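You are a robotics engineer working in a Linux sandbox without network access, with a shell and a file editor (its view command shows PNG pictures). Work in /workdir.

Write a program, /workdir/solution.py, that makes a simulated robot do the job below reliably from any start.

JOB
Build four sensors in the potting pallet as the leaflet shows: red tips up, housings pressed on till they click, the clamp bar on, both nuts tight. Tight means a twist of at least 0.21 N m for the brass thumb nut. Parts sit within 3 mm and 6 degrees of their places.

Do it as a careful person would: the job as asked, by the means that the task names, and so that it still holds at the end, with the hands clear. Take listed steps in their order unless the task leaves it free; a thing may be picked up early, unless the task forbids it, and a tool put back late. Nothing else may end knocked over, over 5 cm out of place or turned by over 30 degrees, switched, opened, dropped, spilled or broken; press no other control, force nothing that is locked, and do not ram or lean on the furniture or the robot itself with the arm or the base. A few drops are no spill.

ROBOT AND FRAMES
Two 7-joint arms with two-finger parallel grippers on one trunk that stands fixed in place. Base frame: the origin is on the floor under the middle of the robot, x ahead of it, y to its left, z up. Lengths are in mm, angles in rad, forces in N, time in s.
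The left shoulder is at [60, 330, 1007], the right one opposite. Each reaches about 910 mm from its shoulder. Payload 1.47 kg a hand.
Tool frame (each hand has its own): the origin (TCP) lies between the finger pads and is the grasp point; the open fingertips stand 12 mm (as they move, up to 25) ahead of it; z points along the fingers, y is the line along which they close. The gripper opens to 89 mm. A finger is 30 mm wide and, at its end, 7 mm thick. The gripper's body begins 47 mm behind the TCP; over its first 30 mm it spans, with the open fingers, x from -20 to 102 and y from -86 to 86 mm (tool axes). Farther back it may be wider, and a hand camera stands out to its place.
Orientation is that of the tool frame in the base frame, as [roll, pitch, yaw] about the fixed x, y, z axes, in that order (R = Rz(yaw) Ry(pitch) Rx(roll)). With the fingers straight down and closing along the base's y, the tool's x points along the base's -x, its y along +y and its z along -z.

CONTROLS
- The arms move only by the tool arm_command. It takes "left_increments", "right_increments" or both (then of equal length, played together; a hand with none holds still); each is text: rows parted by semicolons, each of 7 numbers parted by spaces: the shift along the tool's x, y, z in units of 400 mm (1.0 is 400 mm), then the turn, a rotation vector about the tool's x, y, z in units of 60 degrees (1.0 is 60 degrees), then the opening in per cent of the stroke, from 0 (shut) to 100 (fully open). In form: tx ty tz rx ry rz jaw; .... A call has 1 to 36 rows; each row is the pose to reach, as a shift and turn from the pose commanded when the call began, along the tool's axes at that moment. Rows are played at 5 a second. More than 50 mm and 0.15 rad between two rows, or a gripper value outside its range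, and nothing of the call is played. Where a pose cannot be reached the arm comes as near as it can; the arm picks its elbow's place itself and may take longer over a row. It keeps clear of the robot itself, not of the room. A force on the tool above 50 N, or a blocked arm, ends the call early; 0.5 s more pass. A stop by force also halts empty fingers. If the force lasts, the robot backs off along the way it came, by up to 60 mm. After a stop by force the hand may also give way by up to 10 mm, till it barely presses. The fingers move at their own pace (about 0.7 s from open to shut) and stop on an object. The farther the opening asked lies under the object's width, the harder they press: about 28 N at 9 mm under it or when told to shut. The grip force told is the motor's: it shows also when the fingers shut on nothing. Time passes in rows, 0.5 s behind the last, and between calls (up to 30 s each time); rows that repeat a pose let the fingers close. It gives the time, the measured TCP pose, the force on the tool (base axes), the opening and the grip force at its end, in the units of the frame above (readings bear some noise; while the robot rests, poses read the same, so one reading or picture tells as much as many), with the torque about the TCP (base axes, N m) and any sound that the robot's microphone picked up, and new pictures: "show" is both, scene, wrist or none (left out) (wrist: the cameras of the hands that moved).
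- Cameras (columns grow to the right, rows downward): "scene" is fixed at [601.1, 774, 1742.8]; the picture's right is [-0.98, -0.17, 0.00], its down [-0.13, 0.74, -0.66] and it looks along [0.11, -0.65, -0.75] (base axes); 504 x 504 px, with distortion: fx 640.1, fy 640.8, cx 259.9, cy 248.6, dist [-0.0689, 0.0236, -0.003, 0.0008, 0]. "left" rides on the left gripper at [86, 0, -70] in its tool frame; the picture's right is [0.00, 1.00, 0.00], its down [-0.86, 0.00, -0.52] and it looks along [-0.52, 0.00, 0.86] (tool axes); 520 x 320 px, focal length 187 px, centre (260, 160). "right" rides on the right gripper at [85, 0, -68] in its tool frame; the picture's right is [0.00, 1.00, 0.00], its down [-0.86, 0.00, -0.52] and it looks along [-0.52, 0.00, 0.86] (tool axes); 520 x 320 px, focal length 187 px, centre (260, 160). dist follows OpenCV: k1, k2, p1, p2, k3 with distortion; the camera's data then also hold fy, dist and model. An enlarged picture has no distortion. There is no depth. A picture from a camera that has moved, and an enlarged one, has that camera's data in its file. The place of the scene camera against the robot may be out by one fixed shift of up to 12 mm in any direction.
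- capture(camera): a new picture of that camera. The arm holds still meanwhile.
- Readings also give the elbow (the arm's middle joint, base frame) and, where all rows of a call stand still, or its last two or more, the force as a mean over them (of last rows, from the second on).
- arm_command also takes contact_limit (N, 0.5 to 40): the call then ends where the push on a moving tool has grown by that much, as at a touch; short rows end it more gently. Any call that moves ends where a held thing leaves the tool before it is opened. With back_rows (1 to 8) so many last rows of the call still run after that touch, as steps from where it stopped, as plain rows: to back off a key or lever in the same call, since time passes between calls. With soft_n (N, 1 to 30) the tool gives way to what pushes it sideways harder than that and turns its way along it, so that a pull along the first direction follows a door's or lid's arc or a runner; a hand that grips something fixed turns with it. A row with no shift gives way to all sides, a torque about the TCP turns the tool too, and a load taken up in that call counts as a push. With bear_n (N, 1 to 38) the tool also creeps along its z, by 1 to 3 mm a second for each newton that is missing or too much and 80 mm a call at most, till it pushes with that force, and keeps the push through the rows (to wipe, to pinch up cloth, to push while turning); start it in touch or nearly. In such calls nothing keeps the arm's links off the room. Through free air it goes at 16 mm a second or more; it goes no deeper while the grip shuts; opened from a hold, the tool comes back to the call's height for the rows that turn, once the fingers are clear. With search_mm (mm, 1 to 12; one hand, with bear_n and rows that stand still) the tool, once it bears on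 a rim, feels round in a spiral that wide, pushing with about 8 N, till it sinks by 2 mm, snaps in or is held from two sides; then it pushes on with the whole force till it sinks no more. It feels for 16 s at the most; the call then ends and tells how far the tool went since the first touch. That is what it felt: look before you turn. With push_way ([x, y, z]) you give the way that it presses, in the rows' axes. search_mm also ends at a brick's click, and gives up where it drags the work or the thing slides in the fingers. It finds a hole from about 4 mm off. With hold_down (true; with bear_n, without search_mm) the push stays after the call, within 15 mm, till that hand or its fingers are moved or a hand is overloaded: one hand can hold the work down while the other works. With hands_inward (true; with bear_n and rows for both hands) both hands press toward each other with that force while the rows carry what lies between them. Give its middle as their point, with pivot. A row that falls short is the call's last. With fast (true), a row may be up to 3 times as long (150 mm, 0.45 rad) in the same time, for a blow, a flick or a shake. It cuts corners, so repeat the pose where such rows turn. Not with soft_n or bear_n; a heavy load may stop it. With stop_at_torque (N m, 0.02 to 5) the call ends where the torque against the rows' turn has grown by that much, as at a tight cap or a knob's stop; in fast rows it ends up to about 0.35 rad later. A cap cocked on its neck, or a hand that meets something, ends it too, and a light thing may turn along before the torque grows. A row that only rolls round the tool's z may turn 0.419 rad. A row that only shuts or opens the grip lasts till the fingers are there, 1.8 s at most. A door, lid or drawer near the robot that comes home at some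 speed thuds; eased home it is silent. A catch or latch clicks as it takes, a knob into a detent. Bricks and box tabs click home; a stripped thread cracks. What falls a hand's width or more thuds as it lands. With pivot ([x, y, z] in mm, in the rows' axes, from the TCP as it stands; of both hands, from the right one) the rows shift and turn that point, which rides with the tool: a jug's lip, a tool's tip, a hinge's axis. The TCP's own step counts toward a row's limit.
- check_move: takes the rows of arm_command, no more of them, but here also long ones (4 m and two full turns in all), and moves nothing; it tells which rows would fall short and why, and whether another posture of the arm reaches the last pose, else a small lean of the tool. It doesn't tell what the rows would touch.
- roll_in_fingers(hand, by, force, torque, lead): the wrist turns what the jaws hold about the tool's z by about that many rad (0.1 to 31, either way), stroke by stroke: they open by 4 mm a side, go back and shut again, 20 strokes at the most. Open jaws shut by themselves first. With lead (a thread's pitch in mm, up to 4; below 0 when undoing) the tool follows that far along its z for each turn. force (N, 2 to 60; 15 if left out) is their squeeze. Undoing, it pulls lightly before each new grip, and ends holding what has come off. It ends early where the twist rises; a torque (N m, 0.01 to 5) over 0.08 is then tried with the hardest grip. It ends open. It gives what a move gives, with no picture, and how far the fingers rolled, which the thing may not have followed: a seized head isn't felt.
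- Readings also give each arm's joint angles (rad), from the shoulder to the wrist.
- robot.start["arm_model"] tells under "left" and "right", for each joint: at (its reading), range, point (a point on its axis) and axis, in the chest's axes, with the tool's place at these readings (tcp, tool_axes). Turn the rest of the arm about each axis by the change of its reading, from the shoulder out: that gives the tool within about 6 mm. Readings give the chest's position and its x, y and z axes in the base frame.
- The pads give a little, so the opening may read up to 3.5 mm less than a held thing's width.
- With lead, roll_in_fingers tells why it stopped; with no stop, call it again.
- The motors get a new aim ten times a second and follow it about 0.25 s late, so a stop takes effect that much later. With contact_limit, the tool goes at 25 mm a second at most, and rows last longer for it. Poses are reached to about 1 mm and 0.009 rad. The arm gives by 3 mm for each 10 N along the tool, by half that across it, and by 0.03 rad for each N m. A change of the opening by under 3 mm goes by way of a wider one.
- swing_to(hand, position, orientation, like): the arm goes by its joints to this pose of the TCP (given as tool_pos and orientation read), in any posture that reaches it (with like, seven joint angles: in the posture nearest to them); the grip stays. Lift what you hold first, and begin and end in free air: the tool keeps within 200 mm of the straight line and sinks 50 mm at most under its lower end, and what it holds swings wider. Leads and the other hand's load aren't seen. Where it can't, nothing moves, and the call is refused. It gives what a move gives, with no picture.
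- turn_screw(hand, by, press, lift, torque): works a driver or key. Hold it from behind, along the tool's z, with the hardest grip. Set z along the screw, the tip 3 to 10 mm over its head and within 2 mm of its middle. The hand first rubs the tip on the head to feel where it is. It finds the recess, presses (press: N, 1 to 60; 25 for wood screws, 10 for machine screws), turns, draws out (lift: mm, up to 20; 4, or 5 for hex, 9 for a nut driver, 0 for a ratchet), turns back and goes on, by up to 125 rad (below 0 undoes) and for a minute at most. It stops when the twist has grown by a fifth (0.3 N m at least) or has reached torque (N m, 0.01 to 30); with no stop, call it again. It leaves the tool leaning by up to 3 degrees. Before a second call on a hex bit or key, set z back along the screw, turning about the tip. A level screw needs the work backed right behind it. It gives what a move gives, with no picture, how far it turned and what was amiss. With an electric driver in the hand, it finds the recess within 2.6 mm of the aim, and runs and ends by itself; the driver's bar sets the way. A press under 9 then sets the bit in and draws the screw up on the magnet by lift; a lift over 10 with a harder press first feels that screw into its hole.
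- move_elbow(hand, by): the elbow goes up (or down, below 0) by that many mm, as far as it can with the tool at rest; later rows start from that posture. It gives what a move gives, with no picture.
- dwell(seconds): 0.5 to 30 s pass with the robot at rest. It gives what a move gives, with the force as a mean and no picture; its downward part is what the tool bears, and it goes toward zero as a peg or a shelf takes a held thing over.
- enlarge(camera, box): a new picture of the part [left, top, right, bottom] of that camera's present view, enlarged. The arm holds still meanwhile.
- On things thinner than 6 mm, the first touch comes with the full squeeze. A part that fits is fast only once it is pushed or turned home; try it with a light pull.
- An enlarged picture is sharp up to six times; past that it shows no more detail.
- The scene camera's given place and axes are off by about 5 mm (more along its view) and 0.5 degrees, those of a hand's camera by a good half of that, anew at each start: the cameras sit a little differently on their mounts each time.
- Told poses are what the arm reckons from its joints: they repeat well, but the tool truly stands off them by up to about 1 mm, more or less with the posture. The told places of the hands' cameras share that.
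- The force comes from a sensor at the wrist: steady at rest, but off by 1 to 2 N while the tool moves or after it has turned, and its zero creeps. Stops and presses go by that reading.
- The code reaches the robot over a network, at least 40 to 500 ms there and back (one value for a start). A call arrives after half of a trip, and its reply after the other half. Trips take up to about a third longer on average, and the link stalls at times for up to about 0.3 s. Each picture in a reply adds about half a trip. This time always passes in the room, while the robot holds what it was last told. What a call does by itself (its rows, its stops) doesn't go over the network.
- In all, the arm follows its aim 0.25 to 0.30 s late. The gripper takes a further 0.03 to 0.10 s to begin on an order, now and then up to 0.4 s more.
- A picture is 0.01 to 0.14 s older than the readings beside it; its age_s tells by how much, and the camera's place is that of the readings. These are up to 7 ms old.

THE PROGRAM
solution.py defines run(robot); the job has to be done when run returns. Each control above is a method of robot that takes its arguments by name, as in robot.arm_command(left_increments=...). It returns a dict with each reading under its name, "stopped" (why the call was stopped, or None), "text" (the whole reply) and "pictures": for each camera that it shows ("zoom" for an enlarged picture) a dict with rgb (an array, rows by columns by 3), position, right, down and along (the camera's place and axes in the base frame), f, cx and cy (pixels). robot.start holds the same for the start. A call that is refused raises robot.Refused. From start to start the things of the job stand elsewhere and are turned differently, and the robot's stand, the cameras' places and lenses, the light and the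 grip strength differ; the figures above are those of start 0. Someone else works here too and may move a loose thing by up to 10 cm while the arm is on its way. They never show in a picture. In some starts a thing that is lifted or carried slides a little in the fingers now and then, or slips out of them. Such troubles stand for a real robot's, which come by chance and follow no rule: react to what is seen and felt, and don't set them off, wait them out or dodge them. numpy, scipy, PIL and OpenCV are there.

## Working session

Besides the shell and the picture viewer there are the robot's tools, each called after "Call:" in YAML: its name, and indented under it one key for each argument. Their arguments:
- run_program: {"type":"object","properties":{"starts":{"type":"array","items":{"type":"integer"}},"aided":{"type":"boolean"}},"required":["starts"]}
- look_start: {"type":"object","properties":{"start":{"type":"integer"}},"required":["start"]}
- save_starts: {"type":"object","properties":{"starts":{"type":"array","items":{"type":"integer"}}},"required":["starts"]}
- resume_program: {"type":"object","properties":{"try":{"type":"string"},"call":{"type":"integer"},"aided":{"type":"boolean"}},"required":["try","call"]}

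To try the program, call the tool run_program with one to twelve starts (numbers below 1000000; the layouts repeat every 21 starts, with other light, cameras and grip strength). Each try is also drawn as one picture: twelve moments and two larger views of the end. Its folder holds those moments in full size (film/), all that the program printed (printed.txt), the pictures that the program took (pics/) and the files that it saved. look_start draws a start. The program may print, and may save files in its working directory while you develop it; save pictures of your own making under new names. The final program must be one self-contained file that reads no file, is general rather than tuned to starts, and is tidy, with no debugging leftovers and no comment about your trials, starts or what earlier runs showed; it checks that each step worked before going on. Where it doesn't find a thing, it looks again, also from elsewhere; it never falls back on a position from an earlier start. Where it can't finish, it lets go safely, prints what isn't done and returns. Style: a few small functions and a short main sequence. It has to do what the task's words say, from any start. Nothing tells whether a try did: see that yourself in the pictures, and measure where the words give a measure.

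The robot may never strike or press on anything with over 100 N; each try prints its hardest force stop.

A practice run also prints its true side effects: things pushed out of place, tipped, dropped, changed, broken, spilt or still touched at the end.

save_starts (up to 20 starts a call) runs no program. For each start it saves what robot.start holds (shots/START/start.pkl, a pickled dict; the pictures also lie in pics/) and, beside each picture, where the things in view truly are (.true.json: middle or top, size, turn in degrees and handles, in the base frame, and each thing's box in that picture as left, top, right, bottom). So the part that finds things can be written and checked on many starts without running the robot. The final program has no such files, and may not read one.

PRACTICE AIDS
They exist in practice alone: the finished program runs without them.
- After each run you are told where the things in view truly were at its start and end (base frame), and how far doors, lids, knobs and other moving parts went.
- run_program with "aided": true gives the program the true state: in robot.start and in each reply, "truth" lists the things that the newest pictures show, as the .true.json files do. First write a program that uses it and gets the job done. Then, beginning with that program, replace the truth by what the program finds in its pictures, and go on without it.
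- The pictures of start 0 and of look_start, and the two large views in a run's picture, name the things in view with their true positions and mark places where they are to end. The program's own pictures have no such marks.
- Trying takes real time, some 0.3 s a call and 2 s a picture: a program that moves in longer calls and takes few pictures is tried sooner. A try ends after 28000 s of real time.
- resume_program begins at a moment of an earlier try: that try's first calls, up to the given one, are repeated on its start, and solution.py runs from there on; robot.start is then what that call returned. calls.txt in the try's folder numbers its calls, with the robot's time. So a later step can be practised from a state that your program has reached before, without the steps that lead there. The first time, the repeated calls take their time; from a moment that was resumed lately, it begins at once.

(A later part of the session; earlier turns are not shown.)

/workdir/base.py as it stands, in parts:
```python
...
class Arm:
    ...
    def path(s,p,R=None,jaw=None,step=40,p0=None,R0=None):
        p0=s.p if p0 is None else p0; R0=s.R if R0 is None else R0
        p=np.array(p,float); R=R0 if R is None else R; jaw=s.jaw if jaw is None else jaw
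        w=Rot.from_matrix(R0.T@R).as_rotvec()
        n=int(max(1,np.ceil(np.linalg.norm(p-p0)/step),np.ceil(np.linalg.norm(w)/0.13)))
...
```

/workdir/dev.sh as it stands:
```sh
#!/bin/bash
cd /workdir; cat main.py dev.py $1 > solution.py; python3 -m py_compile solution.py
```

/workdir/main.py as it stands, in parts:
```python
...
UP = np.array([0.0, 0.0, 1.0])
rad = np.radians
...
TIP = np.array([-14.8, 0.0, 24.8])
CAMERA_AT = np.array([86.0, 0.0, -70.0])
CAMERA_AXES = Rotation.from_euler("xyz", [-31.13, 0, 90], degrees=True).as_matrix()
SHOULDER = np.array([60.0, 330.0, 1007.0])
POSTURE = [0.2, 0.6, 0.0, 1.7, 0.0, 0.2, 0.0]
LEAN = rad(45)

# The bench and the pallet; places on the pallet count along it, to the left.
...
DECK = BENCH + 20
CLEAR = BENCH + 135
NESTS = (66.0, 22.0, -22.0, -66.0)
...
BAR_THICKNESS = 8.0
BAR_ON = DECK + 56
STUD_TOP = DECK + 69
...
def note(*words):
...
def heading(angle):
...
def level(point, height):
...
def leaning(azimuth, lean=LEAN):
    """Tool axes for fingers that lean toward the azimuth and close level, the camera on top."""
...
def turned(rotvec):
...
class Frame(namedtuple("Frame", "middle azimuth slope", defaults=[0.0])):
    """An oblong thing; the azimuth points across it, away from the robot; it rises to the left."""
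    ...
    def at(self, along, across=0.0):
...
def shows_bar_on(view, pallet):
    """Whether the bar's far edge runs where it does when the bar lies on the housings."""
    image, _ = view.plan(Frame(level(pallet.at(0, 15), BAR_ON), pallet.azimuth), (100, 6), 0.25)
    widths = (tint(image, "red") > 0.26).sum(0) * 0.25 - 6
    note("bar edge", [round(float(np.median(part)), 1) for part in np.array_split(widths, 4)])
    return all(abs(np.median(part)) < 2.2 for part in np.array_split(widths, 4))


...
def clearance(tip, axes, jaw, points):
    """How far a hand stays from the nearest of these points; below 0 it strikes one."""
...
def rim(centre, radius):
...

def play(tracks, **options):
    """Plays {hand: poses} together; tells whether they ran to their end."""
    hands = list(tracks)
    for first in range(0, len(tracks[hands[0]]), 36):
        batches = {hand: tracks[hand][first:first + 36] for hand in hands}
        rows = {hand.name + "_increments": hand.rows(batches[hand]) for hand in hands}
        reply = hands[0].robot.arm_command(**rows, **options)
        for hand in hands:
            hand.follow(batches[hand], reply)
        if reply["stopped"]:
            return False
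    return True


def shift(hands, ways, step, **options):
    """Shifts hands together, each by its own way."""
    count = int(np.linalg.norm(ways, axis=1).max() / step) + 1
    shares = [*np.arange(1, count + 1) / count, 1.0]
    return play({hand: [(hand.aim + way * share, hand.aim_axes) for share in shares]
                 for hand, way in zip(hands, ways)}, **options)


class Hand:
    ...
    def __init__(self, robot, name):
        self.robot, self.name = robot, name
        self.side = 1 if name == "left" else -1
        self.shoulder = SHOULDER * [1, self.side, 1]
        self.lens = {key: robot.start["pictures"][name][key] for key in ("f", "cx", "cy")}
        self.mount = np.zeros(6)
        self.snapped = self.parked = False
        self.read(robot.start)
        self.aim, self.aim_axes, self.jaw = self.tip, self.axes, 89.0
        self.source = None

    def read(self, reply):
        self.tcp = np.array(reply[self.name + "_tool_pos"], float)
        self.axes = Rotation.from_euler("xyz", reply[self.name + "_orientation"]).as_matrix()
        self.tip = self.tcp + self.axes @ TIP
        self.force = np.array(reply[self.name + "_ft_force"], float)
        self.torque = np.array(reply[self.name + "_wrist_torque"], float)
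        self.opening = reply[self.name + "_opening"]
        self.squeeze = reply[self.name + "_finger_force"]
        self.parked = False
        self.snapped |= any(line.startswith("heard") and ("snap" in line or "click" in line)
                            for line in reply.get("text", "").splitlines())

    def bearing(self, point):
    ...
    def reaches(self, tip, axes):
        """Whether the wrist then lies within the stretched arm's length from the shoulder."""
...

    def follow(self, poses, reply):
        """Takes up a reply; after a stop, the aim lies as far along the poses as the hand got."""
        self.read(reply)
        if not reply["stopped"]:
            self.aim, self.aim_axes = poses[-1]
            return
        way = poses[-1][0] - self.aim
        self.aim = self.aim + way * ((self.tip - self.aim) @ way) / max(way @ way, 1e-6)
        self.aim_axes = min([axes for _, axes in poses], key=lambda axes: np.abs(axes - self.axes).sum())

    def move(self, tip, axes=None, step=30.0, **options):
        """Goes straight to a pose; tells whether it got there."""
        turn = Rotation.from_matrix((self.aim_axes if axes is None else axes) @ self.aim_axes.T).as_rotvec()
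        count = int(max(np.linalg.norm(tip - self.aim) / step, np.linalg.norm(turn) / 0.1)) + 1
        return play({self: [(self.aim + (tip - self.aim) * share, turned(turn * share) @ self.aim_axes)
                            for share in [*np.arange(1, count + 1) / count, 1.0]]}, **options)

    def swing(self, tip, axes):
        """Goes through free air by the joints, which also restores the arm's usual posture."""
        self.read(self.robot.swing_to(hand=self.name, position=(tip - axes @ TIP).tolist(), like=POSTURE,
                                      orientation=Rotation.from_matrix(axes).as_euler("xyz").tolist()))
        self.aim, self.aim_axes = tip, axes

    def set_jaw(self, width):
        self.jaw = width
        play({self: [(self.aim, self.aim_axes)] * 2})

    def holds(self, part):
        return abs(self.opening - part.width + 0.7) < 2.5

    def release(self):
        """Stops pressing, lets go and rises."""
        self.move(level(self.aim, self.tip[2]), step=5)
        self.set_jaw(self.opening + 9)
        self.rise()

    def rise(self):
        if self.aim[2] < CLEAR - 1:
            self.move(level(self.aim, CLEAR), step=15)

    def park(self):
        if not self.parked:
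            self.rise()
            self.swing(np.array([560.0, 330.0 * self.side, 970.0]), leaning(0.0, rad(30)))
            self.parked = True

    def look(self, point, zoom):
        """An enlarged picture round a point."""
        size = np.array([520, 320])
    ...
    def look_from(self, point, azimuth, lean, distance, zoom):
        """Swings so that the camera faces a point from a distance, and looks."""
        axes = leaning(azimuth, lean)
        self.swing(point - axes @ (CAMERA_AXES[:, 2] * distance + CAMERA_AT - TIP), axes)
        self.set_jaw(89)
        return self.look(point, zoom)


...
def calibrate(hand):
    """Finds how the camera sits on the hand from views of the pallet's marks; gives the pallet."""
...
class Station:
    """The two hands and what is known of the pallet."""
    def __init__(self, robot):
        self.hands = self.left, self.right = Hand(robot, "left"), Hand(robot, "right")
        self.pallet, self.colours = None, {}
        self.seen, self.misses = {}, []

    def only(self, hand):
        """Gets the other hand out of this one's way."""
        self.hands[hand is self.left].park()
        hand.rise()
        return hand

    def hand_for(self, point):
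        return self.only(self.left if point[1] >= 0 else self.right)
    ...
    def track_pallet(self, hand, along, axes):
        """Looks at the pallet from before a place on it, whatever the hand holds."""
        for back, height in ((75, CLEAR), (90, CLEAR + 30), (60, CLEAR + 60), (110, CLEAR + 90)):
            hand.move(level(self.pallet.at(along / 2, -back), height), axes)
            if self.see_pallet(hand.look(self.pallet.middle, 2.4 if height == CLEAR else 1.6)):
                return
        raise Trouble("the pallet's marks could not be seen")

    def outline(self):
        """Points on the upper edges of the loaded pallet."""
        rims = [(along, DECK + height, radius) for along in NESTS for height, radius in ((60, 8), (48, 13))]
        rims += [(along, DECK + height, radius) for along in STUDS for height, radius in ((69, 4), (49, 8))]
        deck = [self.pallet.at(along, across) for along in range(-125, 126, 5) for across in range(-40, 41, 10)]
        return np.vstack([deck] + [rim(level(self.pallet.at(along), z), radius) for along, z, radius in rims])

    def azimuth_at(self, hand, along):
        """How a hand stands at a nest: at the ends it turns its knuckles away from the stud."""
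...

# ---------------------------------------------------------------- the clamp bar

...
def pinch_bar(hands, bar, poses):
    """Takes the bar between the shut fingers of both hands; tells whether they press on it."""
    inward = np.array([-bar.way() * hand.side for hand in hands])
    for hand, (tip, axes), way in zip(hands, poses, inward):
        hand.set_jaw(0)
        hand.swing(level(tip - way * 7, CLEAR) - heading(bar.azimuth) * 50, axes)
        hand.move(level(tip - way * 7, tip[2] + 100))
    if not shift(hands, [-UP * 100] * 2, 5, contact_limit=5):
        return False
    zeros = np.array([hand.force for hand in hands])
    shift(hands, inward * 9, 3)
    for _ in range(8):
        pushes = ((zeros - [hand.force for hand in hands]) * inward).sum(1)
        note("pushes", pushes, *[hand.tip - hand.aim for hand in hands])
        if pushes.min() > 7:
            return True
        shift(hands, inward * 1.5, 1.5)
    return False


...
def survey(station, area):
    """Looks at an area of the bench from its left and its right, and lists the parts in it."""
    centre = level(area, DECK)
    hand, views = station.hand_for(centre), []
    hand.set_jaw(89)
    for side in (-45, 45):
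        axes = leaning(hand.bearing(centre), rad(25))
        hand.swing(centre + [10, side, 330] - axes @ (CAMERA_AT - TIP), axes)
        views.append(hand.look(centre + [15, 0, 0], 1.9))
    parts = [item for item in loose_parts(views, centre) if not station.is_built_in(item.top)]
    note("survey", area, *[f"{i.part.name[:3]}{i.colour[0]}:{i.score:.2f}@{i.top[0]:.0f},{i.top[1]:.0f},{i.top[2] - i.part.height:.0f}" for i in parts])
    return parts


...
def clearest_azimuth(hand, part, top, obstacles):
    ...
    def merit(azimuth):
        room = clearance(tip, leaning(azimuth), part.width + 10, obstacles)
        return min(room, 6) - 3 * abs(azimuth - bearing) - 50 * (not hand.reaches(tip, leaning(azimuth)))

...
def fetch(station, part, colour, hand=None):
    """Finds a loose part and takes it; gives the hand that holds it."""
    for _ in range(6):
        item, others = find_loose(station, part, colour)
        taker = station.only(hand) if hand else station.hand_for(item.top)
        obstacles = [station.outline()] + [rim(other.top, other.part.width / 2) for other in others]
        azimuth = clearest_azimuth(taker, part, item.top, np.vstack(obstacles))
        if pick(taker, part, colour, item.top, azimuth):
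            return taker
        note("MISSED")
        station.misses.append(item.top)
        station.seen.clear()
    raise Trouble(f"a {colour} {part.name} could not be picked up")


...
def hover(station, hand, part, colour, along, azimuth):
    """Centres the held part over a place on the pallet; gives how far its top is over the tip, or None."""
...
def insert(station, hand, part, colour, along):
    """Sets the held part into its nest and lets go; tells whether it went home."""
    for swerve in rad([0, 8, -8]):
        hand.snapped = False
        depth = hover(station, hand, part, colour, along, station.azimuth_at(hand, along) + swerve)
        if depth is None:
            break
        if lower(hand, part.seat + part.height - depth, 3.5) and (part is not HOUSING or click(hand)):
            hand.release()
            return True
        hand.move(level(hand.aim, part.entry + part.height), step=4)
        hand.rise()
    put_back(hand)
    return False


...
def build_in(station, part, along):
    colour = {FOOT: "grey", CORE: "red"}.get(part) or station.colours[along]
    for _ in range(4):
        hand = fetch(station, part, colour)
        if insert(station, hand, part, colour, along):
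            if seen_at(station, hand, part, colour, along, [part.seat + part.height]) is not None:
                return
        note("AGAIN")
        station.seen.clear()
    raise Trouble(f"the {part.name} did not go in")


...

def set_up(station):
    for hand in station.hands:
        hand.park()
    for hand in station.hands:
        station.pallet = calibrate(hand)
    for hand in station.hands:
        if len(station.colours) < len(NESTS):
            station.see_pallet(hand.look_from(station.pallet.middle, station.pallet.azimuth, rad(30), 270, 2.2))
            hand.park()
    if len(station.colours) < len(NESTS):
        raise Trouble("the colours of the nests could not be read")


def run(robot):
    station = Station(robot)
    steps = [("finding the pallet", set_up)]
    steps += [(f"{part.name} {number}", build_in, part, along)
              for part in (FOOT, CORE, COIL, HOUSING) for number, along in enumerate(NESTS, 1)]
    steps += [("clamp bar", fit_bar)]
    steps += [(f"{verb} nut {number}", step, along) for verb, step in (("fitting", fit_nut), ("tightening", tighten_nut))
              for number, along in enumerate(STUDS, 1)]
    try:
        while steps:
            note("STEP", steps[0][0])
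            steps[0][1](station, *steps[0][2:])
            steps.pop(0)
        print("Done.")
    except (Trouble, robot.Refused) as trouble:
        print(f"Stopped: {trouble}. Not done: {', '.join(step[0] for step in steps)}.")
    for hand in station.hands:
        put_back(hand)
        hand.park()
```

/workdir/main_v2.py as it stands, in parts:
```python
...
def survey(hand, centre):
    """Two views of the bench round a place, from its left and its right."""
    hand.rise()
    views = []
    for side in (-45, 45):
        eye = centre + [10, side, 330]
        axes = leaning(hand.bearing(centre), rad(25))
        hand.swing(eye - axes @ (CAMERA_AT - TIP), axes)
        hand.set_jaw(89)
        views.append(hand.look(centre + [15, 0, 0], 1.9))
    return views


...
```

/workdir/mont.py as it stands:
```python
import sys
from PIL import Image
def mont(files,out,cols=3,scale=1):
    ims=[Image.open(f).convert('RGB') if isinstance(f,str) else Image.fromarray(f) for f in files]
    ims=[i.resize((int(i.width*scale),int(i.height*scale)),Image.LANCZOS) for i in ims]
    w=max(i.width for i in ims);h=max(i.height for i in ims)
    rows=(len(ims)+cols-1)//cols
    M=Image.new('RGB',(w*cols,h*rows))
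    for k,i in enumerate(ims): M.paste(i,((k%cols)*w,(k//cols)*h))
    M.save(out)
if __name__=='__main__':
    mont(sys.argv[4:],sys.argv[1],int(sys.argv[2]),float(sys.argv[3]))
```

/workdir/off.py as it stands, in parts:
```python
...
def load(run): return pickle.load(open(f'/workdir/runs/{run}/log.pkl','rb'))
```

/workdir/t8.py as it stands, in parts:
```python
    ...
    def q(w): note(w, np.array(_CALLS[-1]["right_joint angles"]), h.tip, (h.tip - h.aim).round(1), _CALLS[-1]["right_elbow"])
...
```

```bash
cd /workdir
python3 - <<'E'
s = open('main.py').read()
s = s.replace('''POSTURE = [0.2, 0.6, 0.0, 1.7, 0.0, 0.2, 0.0]
''', '''POSTURE = np.array([0.0, 0.5, 0.0, 1.9, 0.0, 0.2, 0.0])
JOINT_WEIGHTS = np.array([4.0, 2.0, 4.0, 2.0, 14.0, 2.0, 2.0])
''')
old = s[s.index("def play(tracks"):s.index("def shift(hands")]
s = s.replace(old, '''def blend(start, goal, share):
    """The pose that lies a share of the way from one pose to another."""
    turn = Rotation.from_matrix(goal[1] @ start[1].T).as_rotvec()
    return start[0] + (goal[0] - start[0]) * share, turned(turn * share) @ start[1]


def play(tracks, **options):
    """Plays {hand: poses} together; tells whether they ran to their end."""
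    hands = list(tracks)
    for first in range(0, len(tracks[hands[0]]), 36):
        batches = {hand: tracks[hand][first:first + 36] for hand in hands}
        rows = {hand.name + "_increments": hand.rows(batches[hand]) for hand in hands}
        reply = hands[0].robot.arm_command(**rows, **options)
        if not all([hand.follow(batches[hand], reply) for hand in hands]):
            return False
    return True


''')
old = s[s.index("    def follow(self"):s.index("    def set_jaw(self")]
s = s.replace(old, '''    def follow(self, poses, reply):
        """Takes up a reply, keeping track of the commanded pose; tells whether the poses were reached."""
        self.read(reply)
        if reply["stopped"]:
            way = poses[-1][0] - self.aim
            self.aim = self.aim + way * ((self.tip - self.aim) @ way) / max(way @ way, 1e-6)
            self.aim_axes = min([axes for _, axes in poses], key=lambda axes: np.abs(axes - self.axes).sum())
        else:
            self.aim, self.aim_axes = poses[-1]
        if np.linalg.norm(self.tip - self.aim) > 3 + np.linalg.norm(self.force):
            note("NOTE fell short", self.name, self.tip - self.aim, self.force, self.joints)
            self.aim, self.aim_axes = self.tip, self.axes
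            return False
        return not reply["stopped"]

    def move(self, tip, axes=None, step=30.0, **options):
        """Goes straight to a pose; tells whether it got there."""
        start, goal = (self.aim, self.aim_axes), (tip, self.aim_axes if axes is None else axes)
        angle = Rotation.from_matrix(goal[1] @ start[1].T).magnitude()
        count = int(max(np.linalg.norm(tip - self.aim) / step, angle / 0.1)) + 1
        return play({self: [blend(start, goal, share) for share in [*np.arange(1, count + 1) / count, 1.0]]}, **options)

    def reckon(self, joints):
        """The pose that these joint angles give."""
        tcp, axes = np.array(self.model["tcp"]), np.array(self.model["tool_axes"]).T
        for axis, point, angle in [*zip(self.model["axis"], self.model["point"], joints - self.model["at"])][::-1]:
            spin = cv2.Rodrigues(np.multiply(axis, angle))[0]
            tcp, axes = point + spin @ (tcp - point), spin @ axes
        return self.chest + tcp + axes @ TIP, axes

    def solve(self, tip, axes, near):
        """The joint angles for a pose that lie nearest to the given ones."""
        def misses(joints):
            place, turn = self.reckon(joints)
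            return np.concatenate([place - tip, 200 * (turn - axes).ravel(), JOINT_WEIGHTS * (joints - near)])

        return least_squares(misses, near, method="lm").x

    def swing(self, tip, axes, joints=None, splits=3):
        """Goes through free air by the joints into a plain posture, in stages where the hand would sag."""
        if joints is None:
            joints = self.solve(tip, axes, POSTURE + np.eye(7)[0] * self.bearing(tip))
        lowest = min(self.reckon(self.joints + (joints - self.joints) * share)[0][2] for share in (0.3, 0.5, 0.7))
        if splits and lowest < max(min(self.tip[2], tip[2]) - 30, min(self.tip[2], tip[2], CLEAR) - 10):
            half_way = blend((self.aim, self.aim_axes), (tip, axes), 0.5)
            self.swing(*half_way, self.solve(*half_way, (self.joints + joints) / 2), splits - 1)
            return self.swing(tip, axes, joints, splits - 1)
        self.read(self.robot.swing_to(hand=self.name, position=(tip - axes @ TIP).tolist(), like=joints.tolist(),
                                      orientation=Rotation.from_matrix(axes).as_euler("xyz").tolist()))
        self.aim, self.aim_axes = tip, axes
        if np.abs(self.joints - joints).max() > 0.15: note("NOTE other posture", self.joints, joints)

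''')
s = s.replace('''        self.mount = np.zeros(6)
''', '''        self.model, self.chest = robot.start["arm_model"][name], np.array(robot.start["chest position"])
        self.mount = np.zeros(6)
''')
s = s.replace('''        self.opening = reply[self.name + "_opening"]
''', '''        self.joints = np.array(reply[self.name + "_joint angles"], float)
        self.opening = reply[self.name + "_opening"]
''')
# station outline
old = s[s.index("    def outline(self"):s.index("# ---------------------------------------------------------------- the clamp bar")]
s = s.replace(old, '''    def uprights(self, without=None):
        """Points on the edges of what stands on the pallet."""
        rims = [rim(level(self.pallet.at(along), z), radius)
                for along in STUDS for z, radius in ((STUD_TOP, 4), (BAR_ON - 4, 6), (BAR_ON - 8, 8))]
        rims += [edges(part, level(self.pallet.at(along), part.seat + part.height))
                 for part, along in self.built if along != without]
        return np.vstack(rims)

    def outline(self):
        """Points on the pallet's deck and on what stands there."""
        deck = [self.pallet.at(along, across) for along in range(-125, 126, 5) for across in range(-40, 41, 10)]
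        return np.vstack([deck, self.uprights()])


''')
s = s.replace("self.seen, self.misses = {}, []", "self.seen, self.misses, self.built = {}, [], []")
s = s.replace('''def blend(start''', '''def edges(part, top):
    return rim(top, part.rings[-1]) + rim(top - UP * (12 if part is HOUSING else 6), part.width / 2)


def blend(start''')
s = s.replace('''            hand.move(level(self.pallet.at(along / 2, -back), height), axes)
''', '''            hand.swing(level(self.pallet.at(along / 2, -back), height), axes)
''')
s = s.replace("[rim(other.top, other.part.width / 2) for other in others]", "[edges(other.part, other.top) for other in others]")
s = s.replace('''    for swerve in rad([0, 8, -8]):
        hand.snapped = False
        depth = hover(station, hand, part, colour, along, station.azimuth_at(hand, along) + swerve)
''', '''    top = level(station.pallet.at(along), part.seat + part.height)
    azimuth = clearest_azimuth(hand, part, top, station.uprights(along))
    for swerve in rad([0, 4, -4]):
        hand.snapped = False
        depth = hover(station, hand, part, colour, along, azimuth + swerve)
''')
s = s.replace('''[part.seat + part.height]) is not None:
                return
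''', '''[part.seat + part.height]) is not None:
                station.built.append((part, along))
                return
''')
s = s.replace('''    steps += [(f"{part.name} {number}", build_in, part, along)
              for part in (FOOT, CORE, COIL, HOUSING) for number, along in enumerate(NESTS, 1)]
''', '''    steps += [(f"{part.name} {NESTS.index(along) + 1}", build_in, part, along)
              for part in (FOOT, CORE, COIL, HOUSING) for along in sorted(NESTS, reverse=part.home < 0)]
''')
s = s.replace("BAR_ON = DECK + 56", "BAR_ON = DECK + 55")
s = s.replace("return all(abs(np.median(part)) < 2.2 for part", "return all(abs(np.median(part) + 1) < 2.5 for part")
open('main.py','w').write(s)
E
cat > fake.py <<'E'
from ov import *
import kin, time
class Fake:
    class Refused(Exception): pass
    def __init__(s): s.start=dict(kin.S); s.state=dict(kin.S); s.hops=[]; s.hands={}
    def swing_to(s,hand,position,orientation,like):
        h=s.hands[hand]; q0=np.array(s.state[hand+'_joint angles']); q1=np.array(like)
        P=np.array([h.reckon(q0+(q1-q0)*k)[0] for k in np.linspace(0,1,11)])
        R=Rotation.from_euler('xyz',orientation).as_matrix()
        s.hops.append((min(P[0,2],P[-1,2])-P[:,2].min(),np.abs(q1-q0).max(),np.linalg.norm(P[-1]-position-R@TIP),q1))
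        s.state.update({hand+'_joint angles':like,hand+'_tool_pos':position,hand+'_orientation':orientation,'text':''}); return s.state
def station():
    r=Fake(); st=Station(r); r.hands={h.name:h for h in st.hands}; return r,st
E
cat > /tmp/t.py <<'E'
import sys; sys.path.insert(0,'/workdir')
from fake import *
L=pickle.load(open('layouts.pkl','rb')); print(type(L), (L[0] if not isinstance(L,dict) else list(L.items())[0]))
r,st=station(); print(st.left.reckon(st.left.joints)[0], st.left.tip)
t=time.time()
for h in st.hands: h.swing(np.array([560.0, 330.0 * h.side, 970.0]), leaning(0.0, rad(30)))
print(r.hops,time.time()-t)
E
python3 /tmp/t.py 2>&1 | cut -c1-900
```

```text
<class 'list'> ([733.0, -1.0, 784.0], -99.0, [866.0, 39.0, 756.0], -103.0)
[ 369.1   601.06 1036.86] [ 369.4   600.88 1036.4 ]
[(0.0, 2.3633630923779765, 0.01707467646247844, array([ 0.  , -0.23, -0.  ,  2.4 ,  0.  ,  0.45, -0.  ])), (0.0, 2.4084688897935185, 0.017059914963394054, array([-0.  , -0.23,  0.  ,  2.4 , -0.  ,  0.45,  0.  ]))] 0.022907733917236328
```

```bash
cd /workdir && cat > /tmp/t.py <<'E'
import sys; sys.path.insert(0,'/workdir')
from fake import *
L=pickle.load(open('layouts.pkl','rb'))
rng=np.random.default_rng(0); rooms={}; allh=[]; n=0; offs={}
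for k,(p,yaw,b,byaw) in enumerate(L):
    r,st=station(); st.pallet=Frame(level(p,760),rad(yaw+90))
    for h in st.hands: h.park()
    r.hops.clear()
    for part in (FOOT,CORE,COIL,HOUSING):
        h=st.left if part.home>0 else st.right
        for along in sorted(NESTS,reverse=part.home<0):
            g=np.array([rng.uniform(580,790),h.side*rng.uniform(170,370),CLEAR])
            h.swing(g,leaning(h.bearing(g)+rad(rng.uniform(-45,45))))
            top=level(st.pallet.at(along),part.seat+part.height)
            az=clearest_azimuth(h,part,top,st.uprights(along))
            rooms.setdefault((part.name,along),[]).append(clearance(top-UP*part.depth,leaning(az),part.width+9,st.uprights(along)))
            offs.setdefault((part.name,along),[]).append(np.degrees(az-h.bearing(top)))
            h.swing(level(st.pallet.at(along/2,-75),CLEAR),leaning(az)); n+=2
            st.built.append((part,along))
    allh+=r.hops
for k in rooms: print(k,'room %.1f'%min(rooms[k]),'off',round(min(offs[k])),round(max(offs[k])))
print(n,len(allh),'dip',max(h[0] for h in allh),'err',max(h[2] for h in allh)); Q=np.array([h[3] for h in allh]); print(Q.min(0),Q.max(0))
E
python3 /tmp/t.py 2>&1 | cut -c1-900
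```

```text
('foot', -66.0) room 9.2 off 0 0
('foot', -22.0) room 5.4 off -15 20
('foot', 22.0) room 4.7 off -5 25
('foot', 66.0) room 5.1 off 10 40
('core', -66.0) room 8.6 off 0 0
('core', -22.0) room 13.6 off 0 0
('core', 22.0) room 6.0 off 0 0
('core', 66.0) room 6.1 off 0 15
('coil', 66.0) room 6.4 off -15 0
('coil', 22.0) room 6.5 off -10 0
('coil', -22.0) room 6.4 off -10 0
('coil', -66.0) room 6.0 off -20 0
('housing', 66.0) room 5.8 off -15 15
('housing', 22.0) room 5.4 off -20 35
('housing', -22.0) room 5.4 off -20 30
('housing', -66.0) room 4.0 off -20 50
640 1866 dip 264.13361089614716 err 1.0554591977315961
[-2.11 -0.19 -2.03  1.45 -0.58 -2.09 -2.44] [2.15 2.09 2.42 2.62 0.65 0.45 1.14]
```

```bash
cd /workdir && cat > /tmp/t.py <<'E'
import sys; sys.path.insert(0,'/workdir')
from fake import *
r,st=station(); h=st.right
for g in ([600,-250,875],[680,-300,875],[780,-300,875],[660,0,875]):
  g=np.array(g,float)
  for off in (-45,-20,-8,0,20,45):
    b=h.bearing(g); q=h.solve(g,leaning(b+rad(off)),POSTURE+np.eye(7)[0]*b)
    print(g,off,q, np.linalg.norm(h.reckon(q)[0]-g).round(2))
E
python3 /tmp/t.py 2>&1 | cut -c1-900
```

```text
[ 600. -250.  875.] -45 [ 1.67  0.7  -1.4   2.34  0.01  0.24  1.1 ] 0.23
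[ 600. -250.  875.] -20 [ 1.53  0.41 -1.32  2.51  0.04 -0.17  0.55] 0.4
[ 600. -250.  875.] -8 [ 1.12  0.19 -0.93  2.55  0.1  -0.29  0.15] 0.58
[ 600. -250.  875.] 0 [ 0.15  0.11 -0.    2.55  0.   -0.31 -0.  ] 0.02
[ 600. -250.  875.] 20 [-1.24  0.41  1.31  2.51 -0.04 -0.17 -0.55] 0.4
[ 600. -250.  875.] 45 [-1.37  0.7   1.4   2.34 -0.01  0.24 -1.1 ] 0.23
[ 680. -300.  875.] -45 [ 1.24  0.74 -1.17  2.05 -0.03  0.31  1.1 ] 0.15
[ 680. -300.  875.] -20 [ 1.01  0.49 -0.94  2.24  0.01 -0.09  0.56] 0.19
[ 680. -300.  875.] -8 [ 0.57  0.34 -0.51  2.27  0.02 -0.2   0.22] 0.13
[ 680. -300.  875.] 0 [ 0.05  0.3  -0.    2.28  0.   -0.22  0.  ] 0.01
[ 680. -300.  875.] 20 [-0.91  0.49  0.94  2.24 -0.01 -0.09 -0.56] 0.19
[ 680. -300.  875.] 45 [-1.14  0.74  1.17  2.05  0.03  0.31 -1.1 ] 0.15
[ 780. -300.  875.] -45 [ 0.84  0.87 -0.9   1.59 -0.05  0.46  1.1 ] 0.08
[ 780. -300.  875.] -20 [ 0.63  0.67 -0.64  1.81 -0.02  0.06  0.56] 0.07
[ 780. -300.  875.] -8 [ 0.32  0.58 -0.3   1.85 -0.   -0.04  0.23] 0.04
[ 780. -300.  875.] 0 [ 0.04  0.56 -0.    1.86 -0.   -0.06  0.  ] 0.0
[ 780. -300.  875.] 20 [-0.54  0.67  0.64  1.81  0.02  0.06 -0.56] 0.07
[ 780. -300.  875.] 45 [-0.76  0.87  0.9   1.59  0.05  0.46 -1.1 ] 0.08
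[660.   0. 875.] -45 [ 1.44  0.81 -0.99  1.77 -0.04  0.4   1.1 ] 0.1
[660.   0. 875.] -20 [ 1.2   0.59 -0.73  1.97 -0.01 -0.    0.56] 0.1
[660.   0. 875.] -8 [ 0.85  0.49 -0.35  2.01  0.   -0.1   0.23] 0.05
[660.   0. 875.] 0 [ 0.5   0.46 -0.    2.02  0.   -0.12  0.  ] 0.01
[660.   0. 875.] 20 [-0.2   0.59  0.73  1.97  0.01 -0.   -0.56] 0.1
[660.   0. 875.] 45 [-0.43  0.81  0.99  1.77  0.04  0.4  -1.1 ] 0.1
```

```bash
cd /workdir && python3 - <<'E'
s = open('main.py').read()
old = s[s.index("    def solve(self"):s.index("    def set_jaw(self")]
s = s.replace(old, '''    def posture(self, tip, axes, near=None):
        """Joint angles for a pose: the nearest to the given ones, or else those with the straightest wrist."""
        if near is None:
            near = POSTURE + np.eye(7)[0] * self.bearing(tip)

        def misses(joints):
            place, turn = self.reckon(joints)
            return np.concatenate([place - tip, 200 * (turn - axes).ravel(), JOINT_WEIGHTS * (joints - near)])

        return least_squares(misses, near, method="lm").x

    def swing(self, tip, axes, joints=None, splits=3):
        """Goes through free air by the joints into a plain posture, in stages where the hand would sag."""
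        joints = self.posture(tip, axes) if joints is None else joints
        lowest = min(self.reckon(self.joints + (joints - self.joints) * share)[0][2] for share in (0.3, 0.5, 0.7))
        if splits and lowest < max(min(self.tip[2], tip[2]) - 35, min(self.tip[2], tip[2], CLEAR) - 12):
            half_way = blend((self.aim, self.aim_axes), (tip, axes), 0.5)
            drift = self.joints - self.posture(self.aim, self.aim_axes) + joints - self.posture(tip, axes)
            self.swing(*half_way, self.posture(*half_way, self.posture(*half_way) + drift / 2), splits - 1)
            return self.swing(tip, axes, joints, splits - 1)
        self.read(self.robot.swing_to(hand=self.name, position=(tip - axes @ TIP).tolist(), like=joints.tolist(),
                                      orientation=Rotation.from_matrix(axes).as_euler("xyz").tolist()))
        self.aim, self.aim_axes = tip, axes
        if np.abs(self.joints - joints).max() > 0.15: note("NOTE other posture", self.joints, joints)

''')
s = s.replace("return min(room, 6) - 3 * abs(azimuth - bearing)", "return min(room, 5) - 4 * abs(azimuth - bearing)")
open('main.py','w').write(s)
E
cat > /tmp/t.py <<'E'
import sys; sys.path.insert(0,'/workdir')
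from fake import *
L=pickle.load(open('layouts.pkl','rb'))
rng=np.random.default_rng(0); rooms={}; allh=[]; n=0; offs={}
for k,(p,yaw,b,byaw) in enumerate(L):
    r,st=station(); st.pallet=Frame(level(p,760),rad(yaw+90))
    for h in st.hands: h.park()
    r.hops.clear()
    for part in (FOOT,CORE,COIL,HOUSING):
        h=st.left if part.home>0 else st.right
        for along in sorted(NESTS,reverse=part.home<0):
            g=np.array([rng.uniform(580,790),h.side*rng.uniform(170,370),CLEAR])
            h.swing(g,leaning(h.bearing(g)+rad(rng.uniform(-35,35))))
            top=level(st.pallet.at(along),part.seat+part.height)
            az=clearest_azimuth(h,part,top,st.uprights(along))
            rooms.setdefault((part.name,along),[]).append(clearance(top-UP*part.depth,leaning(az),part.width+9,st.uprights(along)))
            offs.setdefault((part.name,along),[]).append(np.degrees(az-h.bearing(top)))
            h.swing(level(st.pallet.at(along/2,-75),CLEAR),leaning(az)); n+=2
            st.built.append((part,along))
    allh+=r.hops
print(*[(k[0][:3],k[1],round(min(rooms[k]),1),round(min(offs[k])),round(max(offs[k]))) for k in rooms])
print(n,len(allh),'dip',np.percentile([h[0] for h in allh],[50,90,99,100]),'err',max(h[2] for h in allh)); Q=np.array([h[3] for h in allh]); print(Q.min(0),Q.max(0))
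E
time python3 /tmp/t.py 2>&1 | cut -c1-900
```

```text
('foo', -66.0, 9.2, 0, 0) ('foo', -22.0, 5.1, 0, 0) ('foo', 22.0, 4.7, -5, 10) ('foo', 66.0, 5.1, 10, 40) ('cor', -66.0, 8.6, 0, 0) ('cor', -22.0, 13.6, 0, 0) ('cor', 22.0, 6.0, 0, 0) ('cor', 66.0, 4.8, 0, 10) ('coi', 66.0, 5.2, -10, 0) ('coi', 22.0, 5.2, -10, 0) ('coi', -22.0, 5.0, -10, 0) ('coi', -66.0, 4.7, -20, 0) ('hou', 66.0, 4.9, -15, 10) ('hou', 22.0, 4.9, -25, 25) ('hou', -22.0, 5.2, -25, 25) ('hou', -66.0, 4.0, -30, 0)
640 1455 dip [  4.72   9.83  49.73 321.06] err 1.1641601762065927
[-1.69 -0.32 -2.5   1.3  -0.53 -2.19 -2.48] [1.75 2.16 2.52 2.62 0.78 0.37 2.44]
real	0m45.250s
user	0m45.385s
sys	0m0.052s
```

```bash
cd /workdir && cat > /tmp/t2.py <<'E'
import sys; sys.path.insert(0,'/workdir')
from fake import *
r,st=station(); h=st.right
bad=0
for x in range(560,800,20):
  for y in (-370,-300,-170,0,80):
    g=np.array([x,y,875.]); prev=None
    for off in range(-50,51,5):
        b=h.bearing(g); q=h.posture(g,leaning(b+rad(off)))
        if abs(q[5])>1 or abs(q[4])>0.6 or q[1]<0 or abs(q[2])>1.8:
            bad+=1
            if bad%4==1: print(g,off,q)
print(bad)
E
time python3 /tmp/t2.py 2>&1 | cut -c1-200 | tail -20
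```

```text
[ 560. -370.  875.] -40 [-0.52  2.07  2.18  1.97  0.18 -2.28 -1.94]
[ 560. -370.  875.] 0 [-0.08 -0.01  0.    2.71  0.   -0.34 -0.  ]
[ 560. -370.  875.] 40 [ 0.37  2.07 -2.18  1.97 -0.18 -2.28  1.94]
[ 560. -300.  875.] -25 [-0.45  2.17  2.26  2.14  0.22 -2.2  -2.18]
[ 560. -300.  875.] 25 [ 0.57  2.17 -2.26  2.14 -0.22 -2.2   2.18]
[ 580. -370.  875.] -30 [-0.55  2.11  2.24  2.01  0.21 -2.18 -2.1 ]
[ 580. -300.  875.] -30 [-0.42  2.11  2.24  2.01  0.21 -2.18 -2.1 ]
[780.  80. 875.] -50 [ 0.8   1.36 -0.67  0.41 -0.05  1.02  1.14]
30
real	0m13.504s
user	0m13.618s
sys	0m0.076s
```

```bash
cd /workdir && python3 - <<'E'
s = open('main.py').read()
s = s.replace('''        return least_squares(misses, near, method="lm").x
''', '''        return least_squares(misses, np.clip(near, *(0.99 * JOINT_LIMITS)), bounds=JOINT_LIMITS, x_scale=0.1).x
''')
s = s.replace('''JOINT_WEIGHTS =''', '''JOINT_LIMITS = np.array([[-2.2, -1.0, -2.0, -0.01, -2.0, -1.2, -3.0], [2.2, 1.7, 2.0, 3.1, 2.0, 2.8, 3.0]])
JOINT_WEIGHTS =''')
open('main.py','w').write(s)
E
time python3 /tmp/t2.py 2>&1 | cut -c1-200 | tail -8; time python3 /tmp/t.py | tail -2
```

```text
[ 560. -300.  875.] 35 [ 0.21 -0.03 -0.25  2.44  1.38  0.49 -1.92]
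[ 560. -170.  875.] -40 [ 0.84  0.07 -0.4   2.33 -1.28  0.55  1.92]
[ 560. -170.  875.] 35 [-0.02  0.04  0.24  2.36  1.37  0.48 -1.9 ]
[ 580. -370.  875.] -30 [ 0.07  0.02 -0.08  2.39 -1.45  0.4   1.88]
[ 580. -370.  875.] 40 [-0.5   0.05  0.28  2.34  1.3   0.56 -1.93]
[ 580. -300.  875.] -25 [-0.73  0.78  1.36  2.25  1.3  -1.2  -1.09]
[ 580. -300.  875.] 40 [-0.34  0.05  0.26  2.35  1.3   0.56 -1.93]
55
640 1442 dip [ 4.74  9.78 30.92 94.47] err 2.133951450689964
[-1.64 -0.29 -1.49  1.67 -1.48 -0.32 -1.89] [1.67 0.79 1.62 2.62 1.56 0.46 1.87]
real	0m24.967s
user	0m24.887s
sys	0m0.061s

real	1m10.559s
user	1m10.621s
sys	0m0.081s
```

```bash
cd /workdir && python3 - <<'E'
s = open('main.py').read()
old = s[s.index("    def posture(self"):s.index("    def swing(self")]
s = s.replace(old, '''    def posture(self, tip, axes, near=None):
        """Joint angles for a pose: the nearest to the given ones, or else those with the straightest wrist."""
        first = near
        if near is None:
            bearing = self.bearing(tip)
            near = POSTURE + np.eye(7)[0] * bearing
            first = near + np.tanh(5 * axes[:, 2] @ heading(bearing + np.pi / 2)) * np.array([-1, 0, 1, 0, 0, 0, 0])
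            first[6] = np.arctan2(-axes[:, 1] @ heading(bearing), axes[:, 1] @ heading(bearing - np.pi / 2))

        def misses(joints):
            place, turn = self.reckon(joints)
            return np.concatenate([place - tip, 200 * (turn - axes).ravel(), JOINT_WEIGHTS * (joints - near)])

        return least_squares(misses, first, method="lm").x

''')
import re
s = re.sub(r"JOINT_LIMITS = .*\n", "", s)
open('main.py','w').write(s)
E
time python3 /tmp/t2.py 2>&1 | cut -c1-200 | tail -8; time python3 /tmp/t.py | tail -2
```

```text
[ 560. -370.  875.] 0 [-0.08 -0.01  0.    2.71  0.   -0.34 -0.  ]
[780.  80. 875.] -50 [ 0.8   1.36 -0.67  0.41 -0.05  1.02  1.14]
6
640 1274 dip [  4.39  10.39 197.97 271.28] err 1.1641629144478236
[-2.51 -0.82 -2.61  0.97 -0.28 -2.11 -2.42] [2.06 2.12 3.02 2.62 0.31 0.37 2.71]
real	0m9.986s
user	0m10.130s
sys	0m0.049s

real	0m35.535s
user	0m35.650s
sys	0m0.077s
```

```bash
cd /workdir && cat > /tmp/t2.py <<'E'
import sys; sys.path.insert(0,'/workdir')
from fake import *
r,st=station(); h=st.right; rng=np.random.default_rng(0)
bad=0
for k in range(1500):
    g=np.array([rng.uniform(540,800),rng.uniform(-400,80),rng.uniform(860,1000)]); off=rng.uniform(-45,45)*rng.choice([1,.2]); lean=rng.choice([45,45,30,20])
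    b=h.bearing(g); q=h.posture(g,leaning(b+rad(off),rad(lean))); q2=h.posture(g,leaning(b+rad(off),rad(lean)),q)
    if (abs(q[5])>1.5 or abs(q[4])>0.6 or abs(q[2])>1.9 or np.abs(q-q2).max()>0.1) and h.reaches(g,leaning(b+rad(off),rad(lean))):
        bad+=1
        if bad<14: print(g.round(),round(off),lean,q,q2)
print(bad)
E
time python3 /tmp/t2.py 2>&1 | cut -c1-200 | tail -15
```

```text
[ 625. -316.  954.] -2 45 [-0.45 -0.05  0.45  2.43 -0.15 -0.03  0.18] [-0.55 -0.05  0.55  2.43 -0.18 -0.03  0.21]
[ 628. -400.  928.] 2 45 [-0.66  0.05  0.54  2.43  0.03 -0.12 -0.07] [-0.8   0.05  0.68  2.43  0.04 -0.12 -0.09]
[ 573. -180.  969.] 19 45 [-1.77  0.38  2.    2.48 -0.11  0.1  -0.37] [-1.78  0.38  2.01  2.49 -0.11  0.1  -0.37]
[ 548. -304.  941.] -21 45 [ 2.28  0.46 -2.12  2.66  0.1   0.03  0.46] [ 2.28  0.46 -2.13  2.66  0.1   0.03  0.46]
[ 621. -368.  931.] -3 45 [ 0.11  0.01 -0.24  2.45 -0.32 -0.09  0.31] [ 0.29  0.01 -0.46  2.43 -0.57 -0.08  0.54]
[ 572. -376.  950.] -27 45 [ 1.92  0.51 -1.92  2.53  0.08  0.13  0.6 ] [ 1.92  0.5  -1.93  2.53  0.08  0.13  0.6 ]
[ 572. -340.  940.] 21 45 [-2.07  0.42  1.97  2.58 -0.08  0.02 -0.47] [-2.08  0.42  1.98  2.59 -0.08  0.03 -0.47]
[ 545. -171.  964.] 28 45 [-1.74  0.53  1.98  2.52 -0.1   0.19 -0.6 ] [-1.75  0.53  1.98  2.52 -0.1   0.19 -0.6 ]
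[ 579. -285.  917.] 10 45 [-0.17  0.01 -0.02  2.48 -1.22 -0.33  0.88] [-0.14  0.03 -0.08  2.36 -1.59 -0.33  1.24]
[ 543. -224.  917.] -27 30 [ 2.2   0.37 -1.93  2.44  0.15  0.39  0.47] [ 2.21  0.37 -1.93  2.44  0.15  0.39  0.47]
[ 574. -339.  952.] -29 45 [ 1.98  0.53 -1.9   2.52  0.08  0.17  0.64] [ 1.98  0.53 -1.91  2.52  0.08  0.17  0.64]
[575. -76. 937.] 2 45 [-0.16  0.03  0.64  2.41  0.15 -0.08 -0.18] [-0.4   0.04  0.89  2.41  0.2  -0.08 -0.22]
[562. -37. 940.] -2 45 [ 1.04  0.05 -0.52  2.39 -0.11 -0.07  0.14] [ 1.17  0.05 -0.66  2.39 -0.14 -0.07  0.17]
17
real	0m22.204s
user	0m22.327s
sys	0m0.046s
```

```bash
cd /workdir && cp main.py main_ik.py && python3 - <<'E'
import re
s = open('main.py').read()
old = s[s.index("    def reckon(self"):s.index("    def set_jaw(self")]
s = s.replace(old, '''    def swing(self, tip, axes):
        """Goes by the joints into a plain posture; from any other posture the hand may sag on the way."""
        try:
            self.read(self.robot.swing_to(hand=self.name, position=(tip - axes @ TIP).tolist(),
                                          orientation=Rotation.from_matrix(axes).as_euler("xyz").tolist(),
                                          like=[self.bearing(tip), *POSTURE]))
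            self.aim, self.aim_axes = tip, axes
        except self.robot.Refused:
            note("NOTE refused", self.joints)
            self.move(tip, axes)

    def face(self, axes):
        if np.abs(axes - self.aim_axes).max() > 0.002:
            self.move(self.aim, axes)

    def straighten(self):
        """Brings the hand and the elbow into the upright plane through the shoulder."""
        self.rise()
        self.face(leaning(self.bearing(self.aim), np.arccos(-self.aim_axes[2, 2])))
        if abs(self.joints[2]) > 0.3:
            note("NOTE elbow", self.joints)
            self.read(self.robot.move_elbow(hand=self.name, by=100))
            note("NOTE elbow after", self.joints, self.tip - self.aim)

    def travel(self, tip, axes):
        """Goes through free air with the arm in one plane, which keeps its height, and turns on arrival."""
        self.straighten()
        self.swing(tip, leaning(self.bearing(tip), np.arccos(-axes[2, 2])))
        self.face(axes)

''')
s = re.sub(r"JOINT_WEIGHTS = .*\n", "", s)
s = s.replace("POSTURE = np.array([0.0, 0.5, 0.0, 1.9, 0.0, 0.2, 0.0])", "POSTURE = [0.5, 0.0, 1.9, 0.0, 0.2, 0.0]")
s = s.replace('''        self.model, self.chest = robot.start["arm_model"][name], np.array(robot.start["chest position"])
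''', '')
s = s.replace('''            self.rise()
            self.swing(np.array([560.0, 330.0 * self.side, 970.0]), leaning(0.0, rad(30)))
''', '''            self.travel(PARK * [1, self.side, 1], leaning(0.0, rad(30)))
''')
s = s.replace("LEAN = rad(45)\n", "PARK = np.array([560.0, 330.0, 970.0])\nLEAN = rad(45)\n")
s = s.replace("        self.swing(point - axes @ (CAMERA_AXES", "        self.travel(point - axes @ (CAMERA_AXES")
s = s.replace('"""Swings so that the camera faces', '"""Goes to where the camera faces')
s = s.replace("            hand.swing(level(self.pallet.at(along / 2, -back), height), axes)", "            hand.travel(level(self.pallet.at(along / 2, -back), height), axes)")
s = s.replace("hand.swing(level(tip - way * 7, CLEAR) - heading(bar.azimuth) * 50, axes)", "hand.swing(level(tip - way * 7, CLEAR + 50) - heading(bar.azimuth) * 50, axes)")
s = s.replace('''        axes = leaning(hand.bearing(centre), rad(25))
        hand.swing(centre + [10, side, 330] - axes @ (CAMERA_AT - TIP), axes)
''', '''        eye = centre + [10, side, 330]
        axes = leaning(hand.bearing(eye), rad(25))
        hand.travel(eye - axes @ (CAMERA_AT - TIP), axes)
''')
s = s.replace('''    hand.rise()
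    hand.set_jaw(part.width + 22)
    hand.swing(level(guess, CLEAR), leaning(azimuth))
''', '''    hand.travel(level(guess, CLEAR), leaning(azimuth))
    hand.jaw = part.width + 22
''')
s = s.replace('''        hand.rise()
        hand.swing(level(tip, CLEAR), axes)
''', '''        hand.travel(level(tip, CLEAR), axes)
''')
s = s.replace('''def set_up(station):
    for hand in station.hands:
        hand.park()
''', '''def set_up(station):
    for hand in station.hands:
        hand.swing(PARK * [1, hand.side, 1], leaning(0.0, rad(30)))
''')
open('main.py','w').write(s)
E
cat > t9.py <<'E'
def trial(robot):
    st = Station(robot); h = st.right
    for k in st.hands: k.swing(PARK * [1, k.side, 1], leaning(0.0, rad(30)))
    def q(w): note(w, h.joints)
    for g, off in (((600,-214),-40), ((600,-330),40), ((720,-300),45)):
        g = level(g, 900); h.travel(g, leaning(h.bearing(g) + rad(off))); q(f"part {off}")
        h.move(level(g, 840)); h.straighten(); q("  back")
    for pal, along, off in (((754,23,-14),66,-20), ((754,23,-14),-66,-45), ((702,-16,-14),-66,-45), ((735,16,-12),22,-30), ((754,23,14),22,30)):
        st.pallet = Frame(level(pal, DECK), rad(pal[2])); n = st.pallet.at(along)
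        az = h.bearing(n) + rad(off)
        h.travel(level(st.pallet.at(along/2, -75), 885), leaning(az)); q(f"track {off}")
        h.move(level(n, 885)); q("  nest"); h.move(level(n, 845)); h.rise()
        h.travel(level(st.pallet.at(along/2, -75), 885), leaning(az))
    h.park(); q("parked")
    st.pallet = calibrate(h)
E
./dev.sh t9.py
```

```text
(no output)
```

Call:
run_program:
  starts: [9]

```text
start 9: the program ran to its end; ended at 164 s after 99 calls; force stops 0; side effects: none; picture: runs/020_start9/film.png
truly, at the start (base frame, mm): potting pallet middle [702.0, -10.0, 784.0], turned -87.0 degrees; sensor foot middle [684.0, 325.0, 772.0], turned -103.0 degrees; red-tipped core middle [627.0, 338.0, 765.0], turned -103.0 degrees; yellow coil middle [594.0, -237.0, 759.0], turned -97.0 degrees; sensor foot middle [674.0, 282.0, 772.0], turned -103.0 degrees; red-tipped core middle [617.0, 296.0, 765.0], turned -103.0 degrees; blue coil middle [599.0, -193.0, 759.0], turned -97.0 degrees; sensor foot middle [663.0, 239.0, 772.0], turned -103.0 degrees; red-tipped core middle [607.0, 253.0, 765.0], turned -103.0 degrees; blue coil middle [582.0, -324.0, 759.0], turned -97.0 degrees; sensor foot middle [653.0, 197.0, 772.0], turned -103.0 degrees; red-tipped core middle [597.0, 210.0, 765.0], turned -103.0 degrees; yellow coil middle [588.0, -281.0, 759.0], turned -97.0 degrees; clamp bar middle [868.0, 96.0, 756.0], turned -55.0 degrees; yellow sensor housing middle [640.0, -332.0, 773.0], turned -97.0 degrees; blue sensor housing middle [646.0, -288.0, 773.0], turned -97.0 degrees
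truly, at the end (base frame, mm): potting pallet middle [702.0, -10.0, 784.0], turned -87.0 degrees; sensor foot middle [684.0, 325.0, 772.0], turned -103.0 degrees; red-tipped core middle [627.0, 338.0, 765.0], turned -103.0 degrees; yellow coil middle [594.0, -237.0, 759.0], turned -97.0 degrees; sensor foot middle [674.0, 282.0, 772.0], turned -103.0 degrees; red-tipped core middle [617.0, 296.0, 765.0], turned -103.0 degrees; blue coil middle [599.0, -193.0, 759.0], turned -97.0 degrees; sensor foot middle [663.0, 239.0, 772.0], turned -103.0 degrees; red-tipped core middle [607.0, 253.0, 765.0], turned -103.0 degrees; blue coil middle [582.0, -324.0, 759.0], turned -97.0 degrees; sensor foot middle [653.0, 197.0, 772.0], turned -103.0 degrees; red-tipped core middle [597.0, 210.0, 765.0], turned -103.0 degrees; yellow coil middle [588.0, -281.0, 759.0], turned -97.0 degrees; clamp bar middle [868.0, 96.0, 756.0], turned -55.0 degrees; yellow sensor housing middle [640.0, -332.0, 773.0], turned -97.0 degrees; blue sensor housing middle [646.0, -288.0, 773.0], turned -97.0 degrees
```

```bash
cd /workdir; cut -c1-200 runs/020_start9/log.txt | sed 's/ v-1//'; cat > dips.py <<'E'
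import sys,pickle,glob,numpy as np,kin
from main import TIP
for d in sorted(glob.glob(f'runs/{sys.argv[1]}*')):
    C=pickle.load(open(d+'/calls.pkl','rb')); out=[]
    for a,b in zip(C,C[1:]):
        if b['name']=='swing_to':
            for h in ('left','right'):
                q0,q1=np.array(a[h+'_joint angles']),np.array(b[h+'_joint angles'])
                if np.abs(q0-q1).max()<0.01: continue
                z=[(lambda p,R:(p+R@TIP)[2])(*kin.fk(kin.S['arm_model'][h],q0+(q1-q0)*s)) for s in np.linspace(0,1,9)]
                dip=min(z[0],z[-1])-min(z)
                if dip>10: out.append((b['n'],h[0],round(dip),round(min(z)),q0.round(1).tolist(),q1.round(1).tolist()))
    print(d,'swings',sum(c['name']=='swing_to' for c in C),'max |j5|',max(abs(c[h+'_joint angles'][4]) for c in C for h in('left','right')));  [print('  ',o) for o in out[:12]]
E
python3 dips.py 020
```

```text
[4 t11] part -40 [ 0.78  0.45 -0.23  1.82  2.17 -0.71 -1.36]
[7 t17]   back [ 0.1   0.13  0.13  2.53  0.07 -0.3  -0.06]
[9 t21] part 40 [-1.64  0.8   1.49  2.37 -0.55  0.24 -0.57]
[12 t26] NOTE elbow [-0.58  0.12  0.67  2.56  0.36 -0.32 -0.34]
[13 t27]   >> move_elbow right hand out of reach, approached as far as the arm can: row 1
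[13 t27] NOTE elbow after [-0.58  0.12  0.67  2.56  0.36 -0.32 -0.34] [ 0.    0.04 -0.22]
[13 t27]   back [-0.58  0.12  0.67  2.56  0.36 -0.32 -0.34]
[13 t27] NOTE elbow [-0.58  0.12  0.67  2.56  0.36 -0.32 -0.34]
[14 t28]   >> move_elbow right hand out of reach, approached as far as the arm can: row 1
[14 t28] NOTE elbow after [-0.58  0.12  0.67  2.56  0.36 -0.32 -0.34] [ 0.    0.04 -0.32]
[16 t32] part 45 [-1.01  0.74  1.09  1.87  0.04  0.4  -1.08]
[19 t37]   back [ 0.06  0.4   0.06  2.1   0.39 -0.16 -0.36]
[21 t42] track -20 [ 1.19  0.77 -0.69  1.66  0.19  0.17  0.45]
[22 t43]   nest [ 0.93  0.98 -0.57  1.19  0.21  0.35  0.41]
[30 t56] track -45 [ 1.43  0.92 -1.03  1.61  0.09  0.56  1.09]
[31 t58]   nest [ 1.2   0.94 -0.95  1.49  0.11  0.52  0.98]
[39 t74] track -45 [ 1.71  0.96 -1.26  1.9   0.36  0.5   0.93]
[40 t76]   nest [ 1.47  0.94 -1.17  1.8   0.36  0.43  0.81]
[48 t91] track -30 [ 1.46  0.85 -0.99  1.76  0.35  0.27  0.59]
[49 t93]   nest [ 1.18  0.95 -0.86  1.45  0.36  0.35  0.54]
[57 t106] track 30 [-0.23  0.69  0.81  1.8   0.11  0.18 -0.84]
[58 t107]   nest [-0.02  0.89  0.66  1.39  0.04  0.36 -0.79]
[65 t120] parked [ 0.05 -0.22 -0.05  2.4  -0.03  0.45  0.02]
[97 t160 v5] calibrated right [8, 8, 8, 8, 8] [-1.25 -0.7  -0.68 -0.55  0.35  0.14 -2.78 -1.29 -0.19 -0.12] 0.07
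runs/020_start9 swings 23 max |j5| 2.175
```

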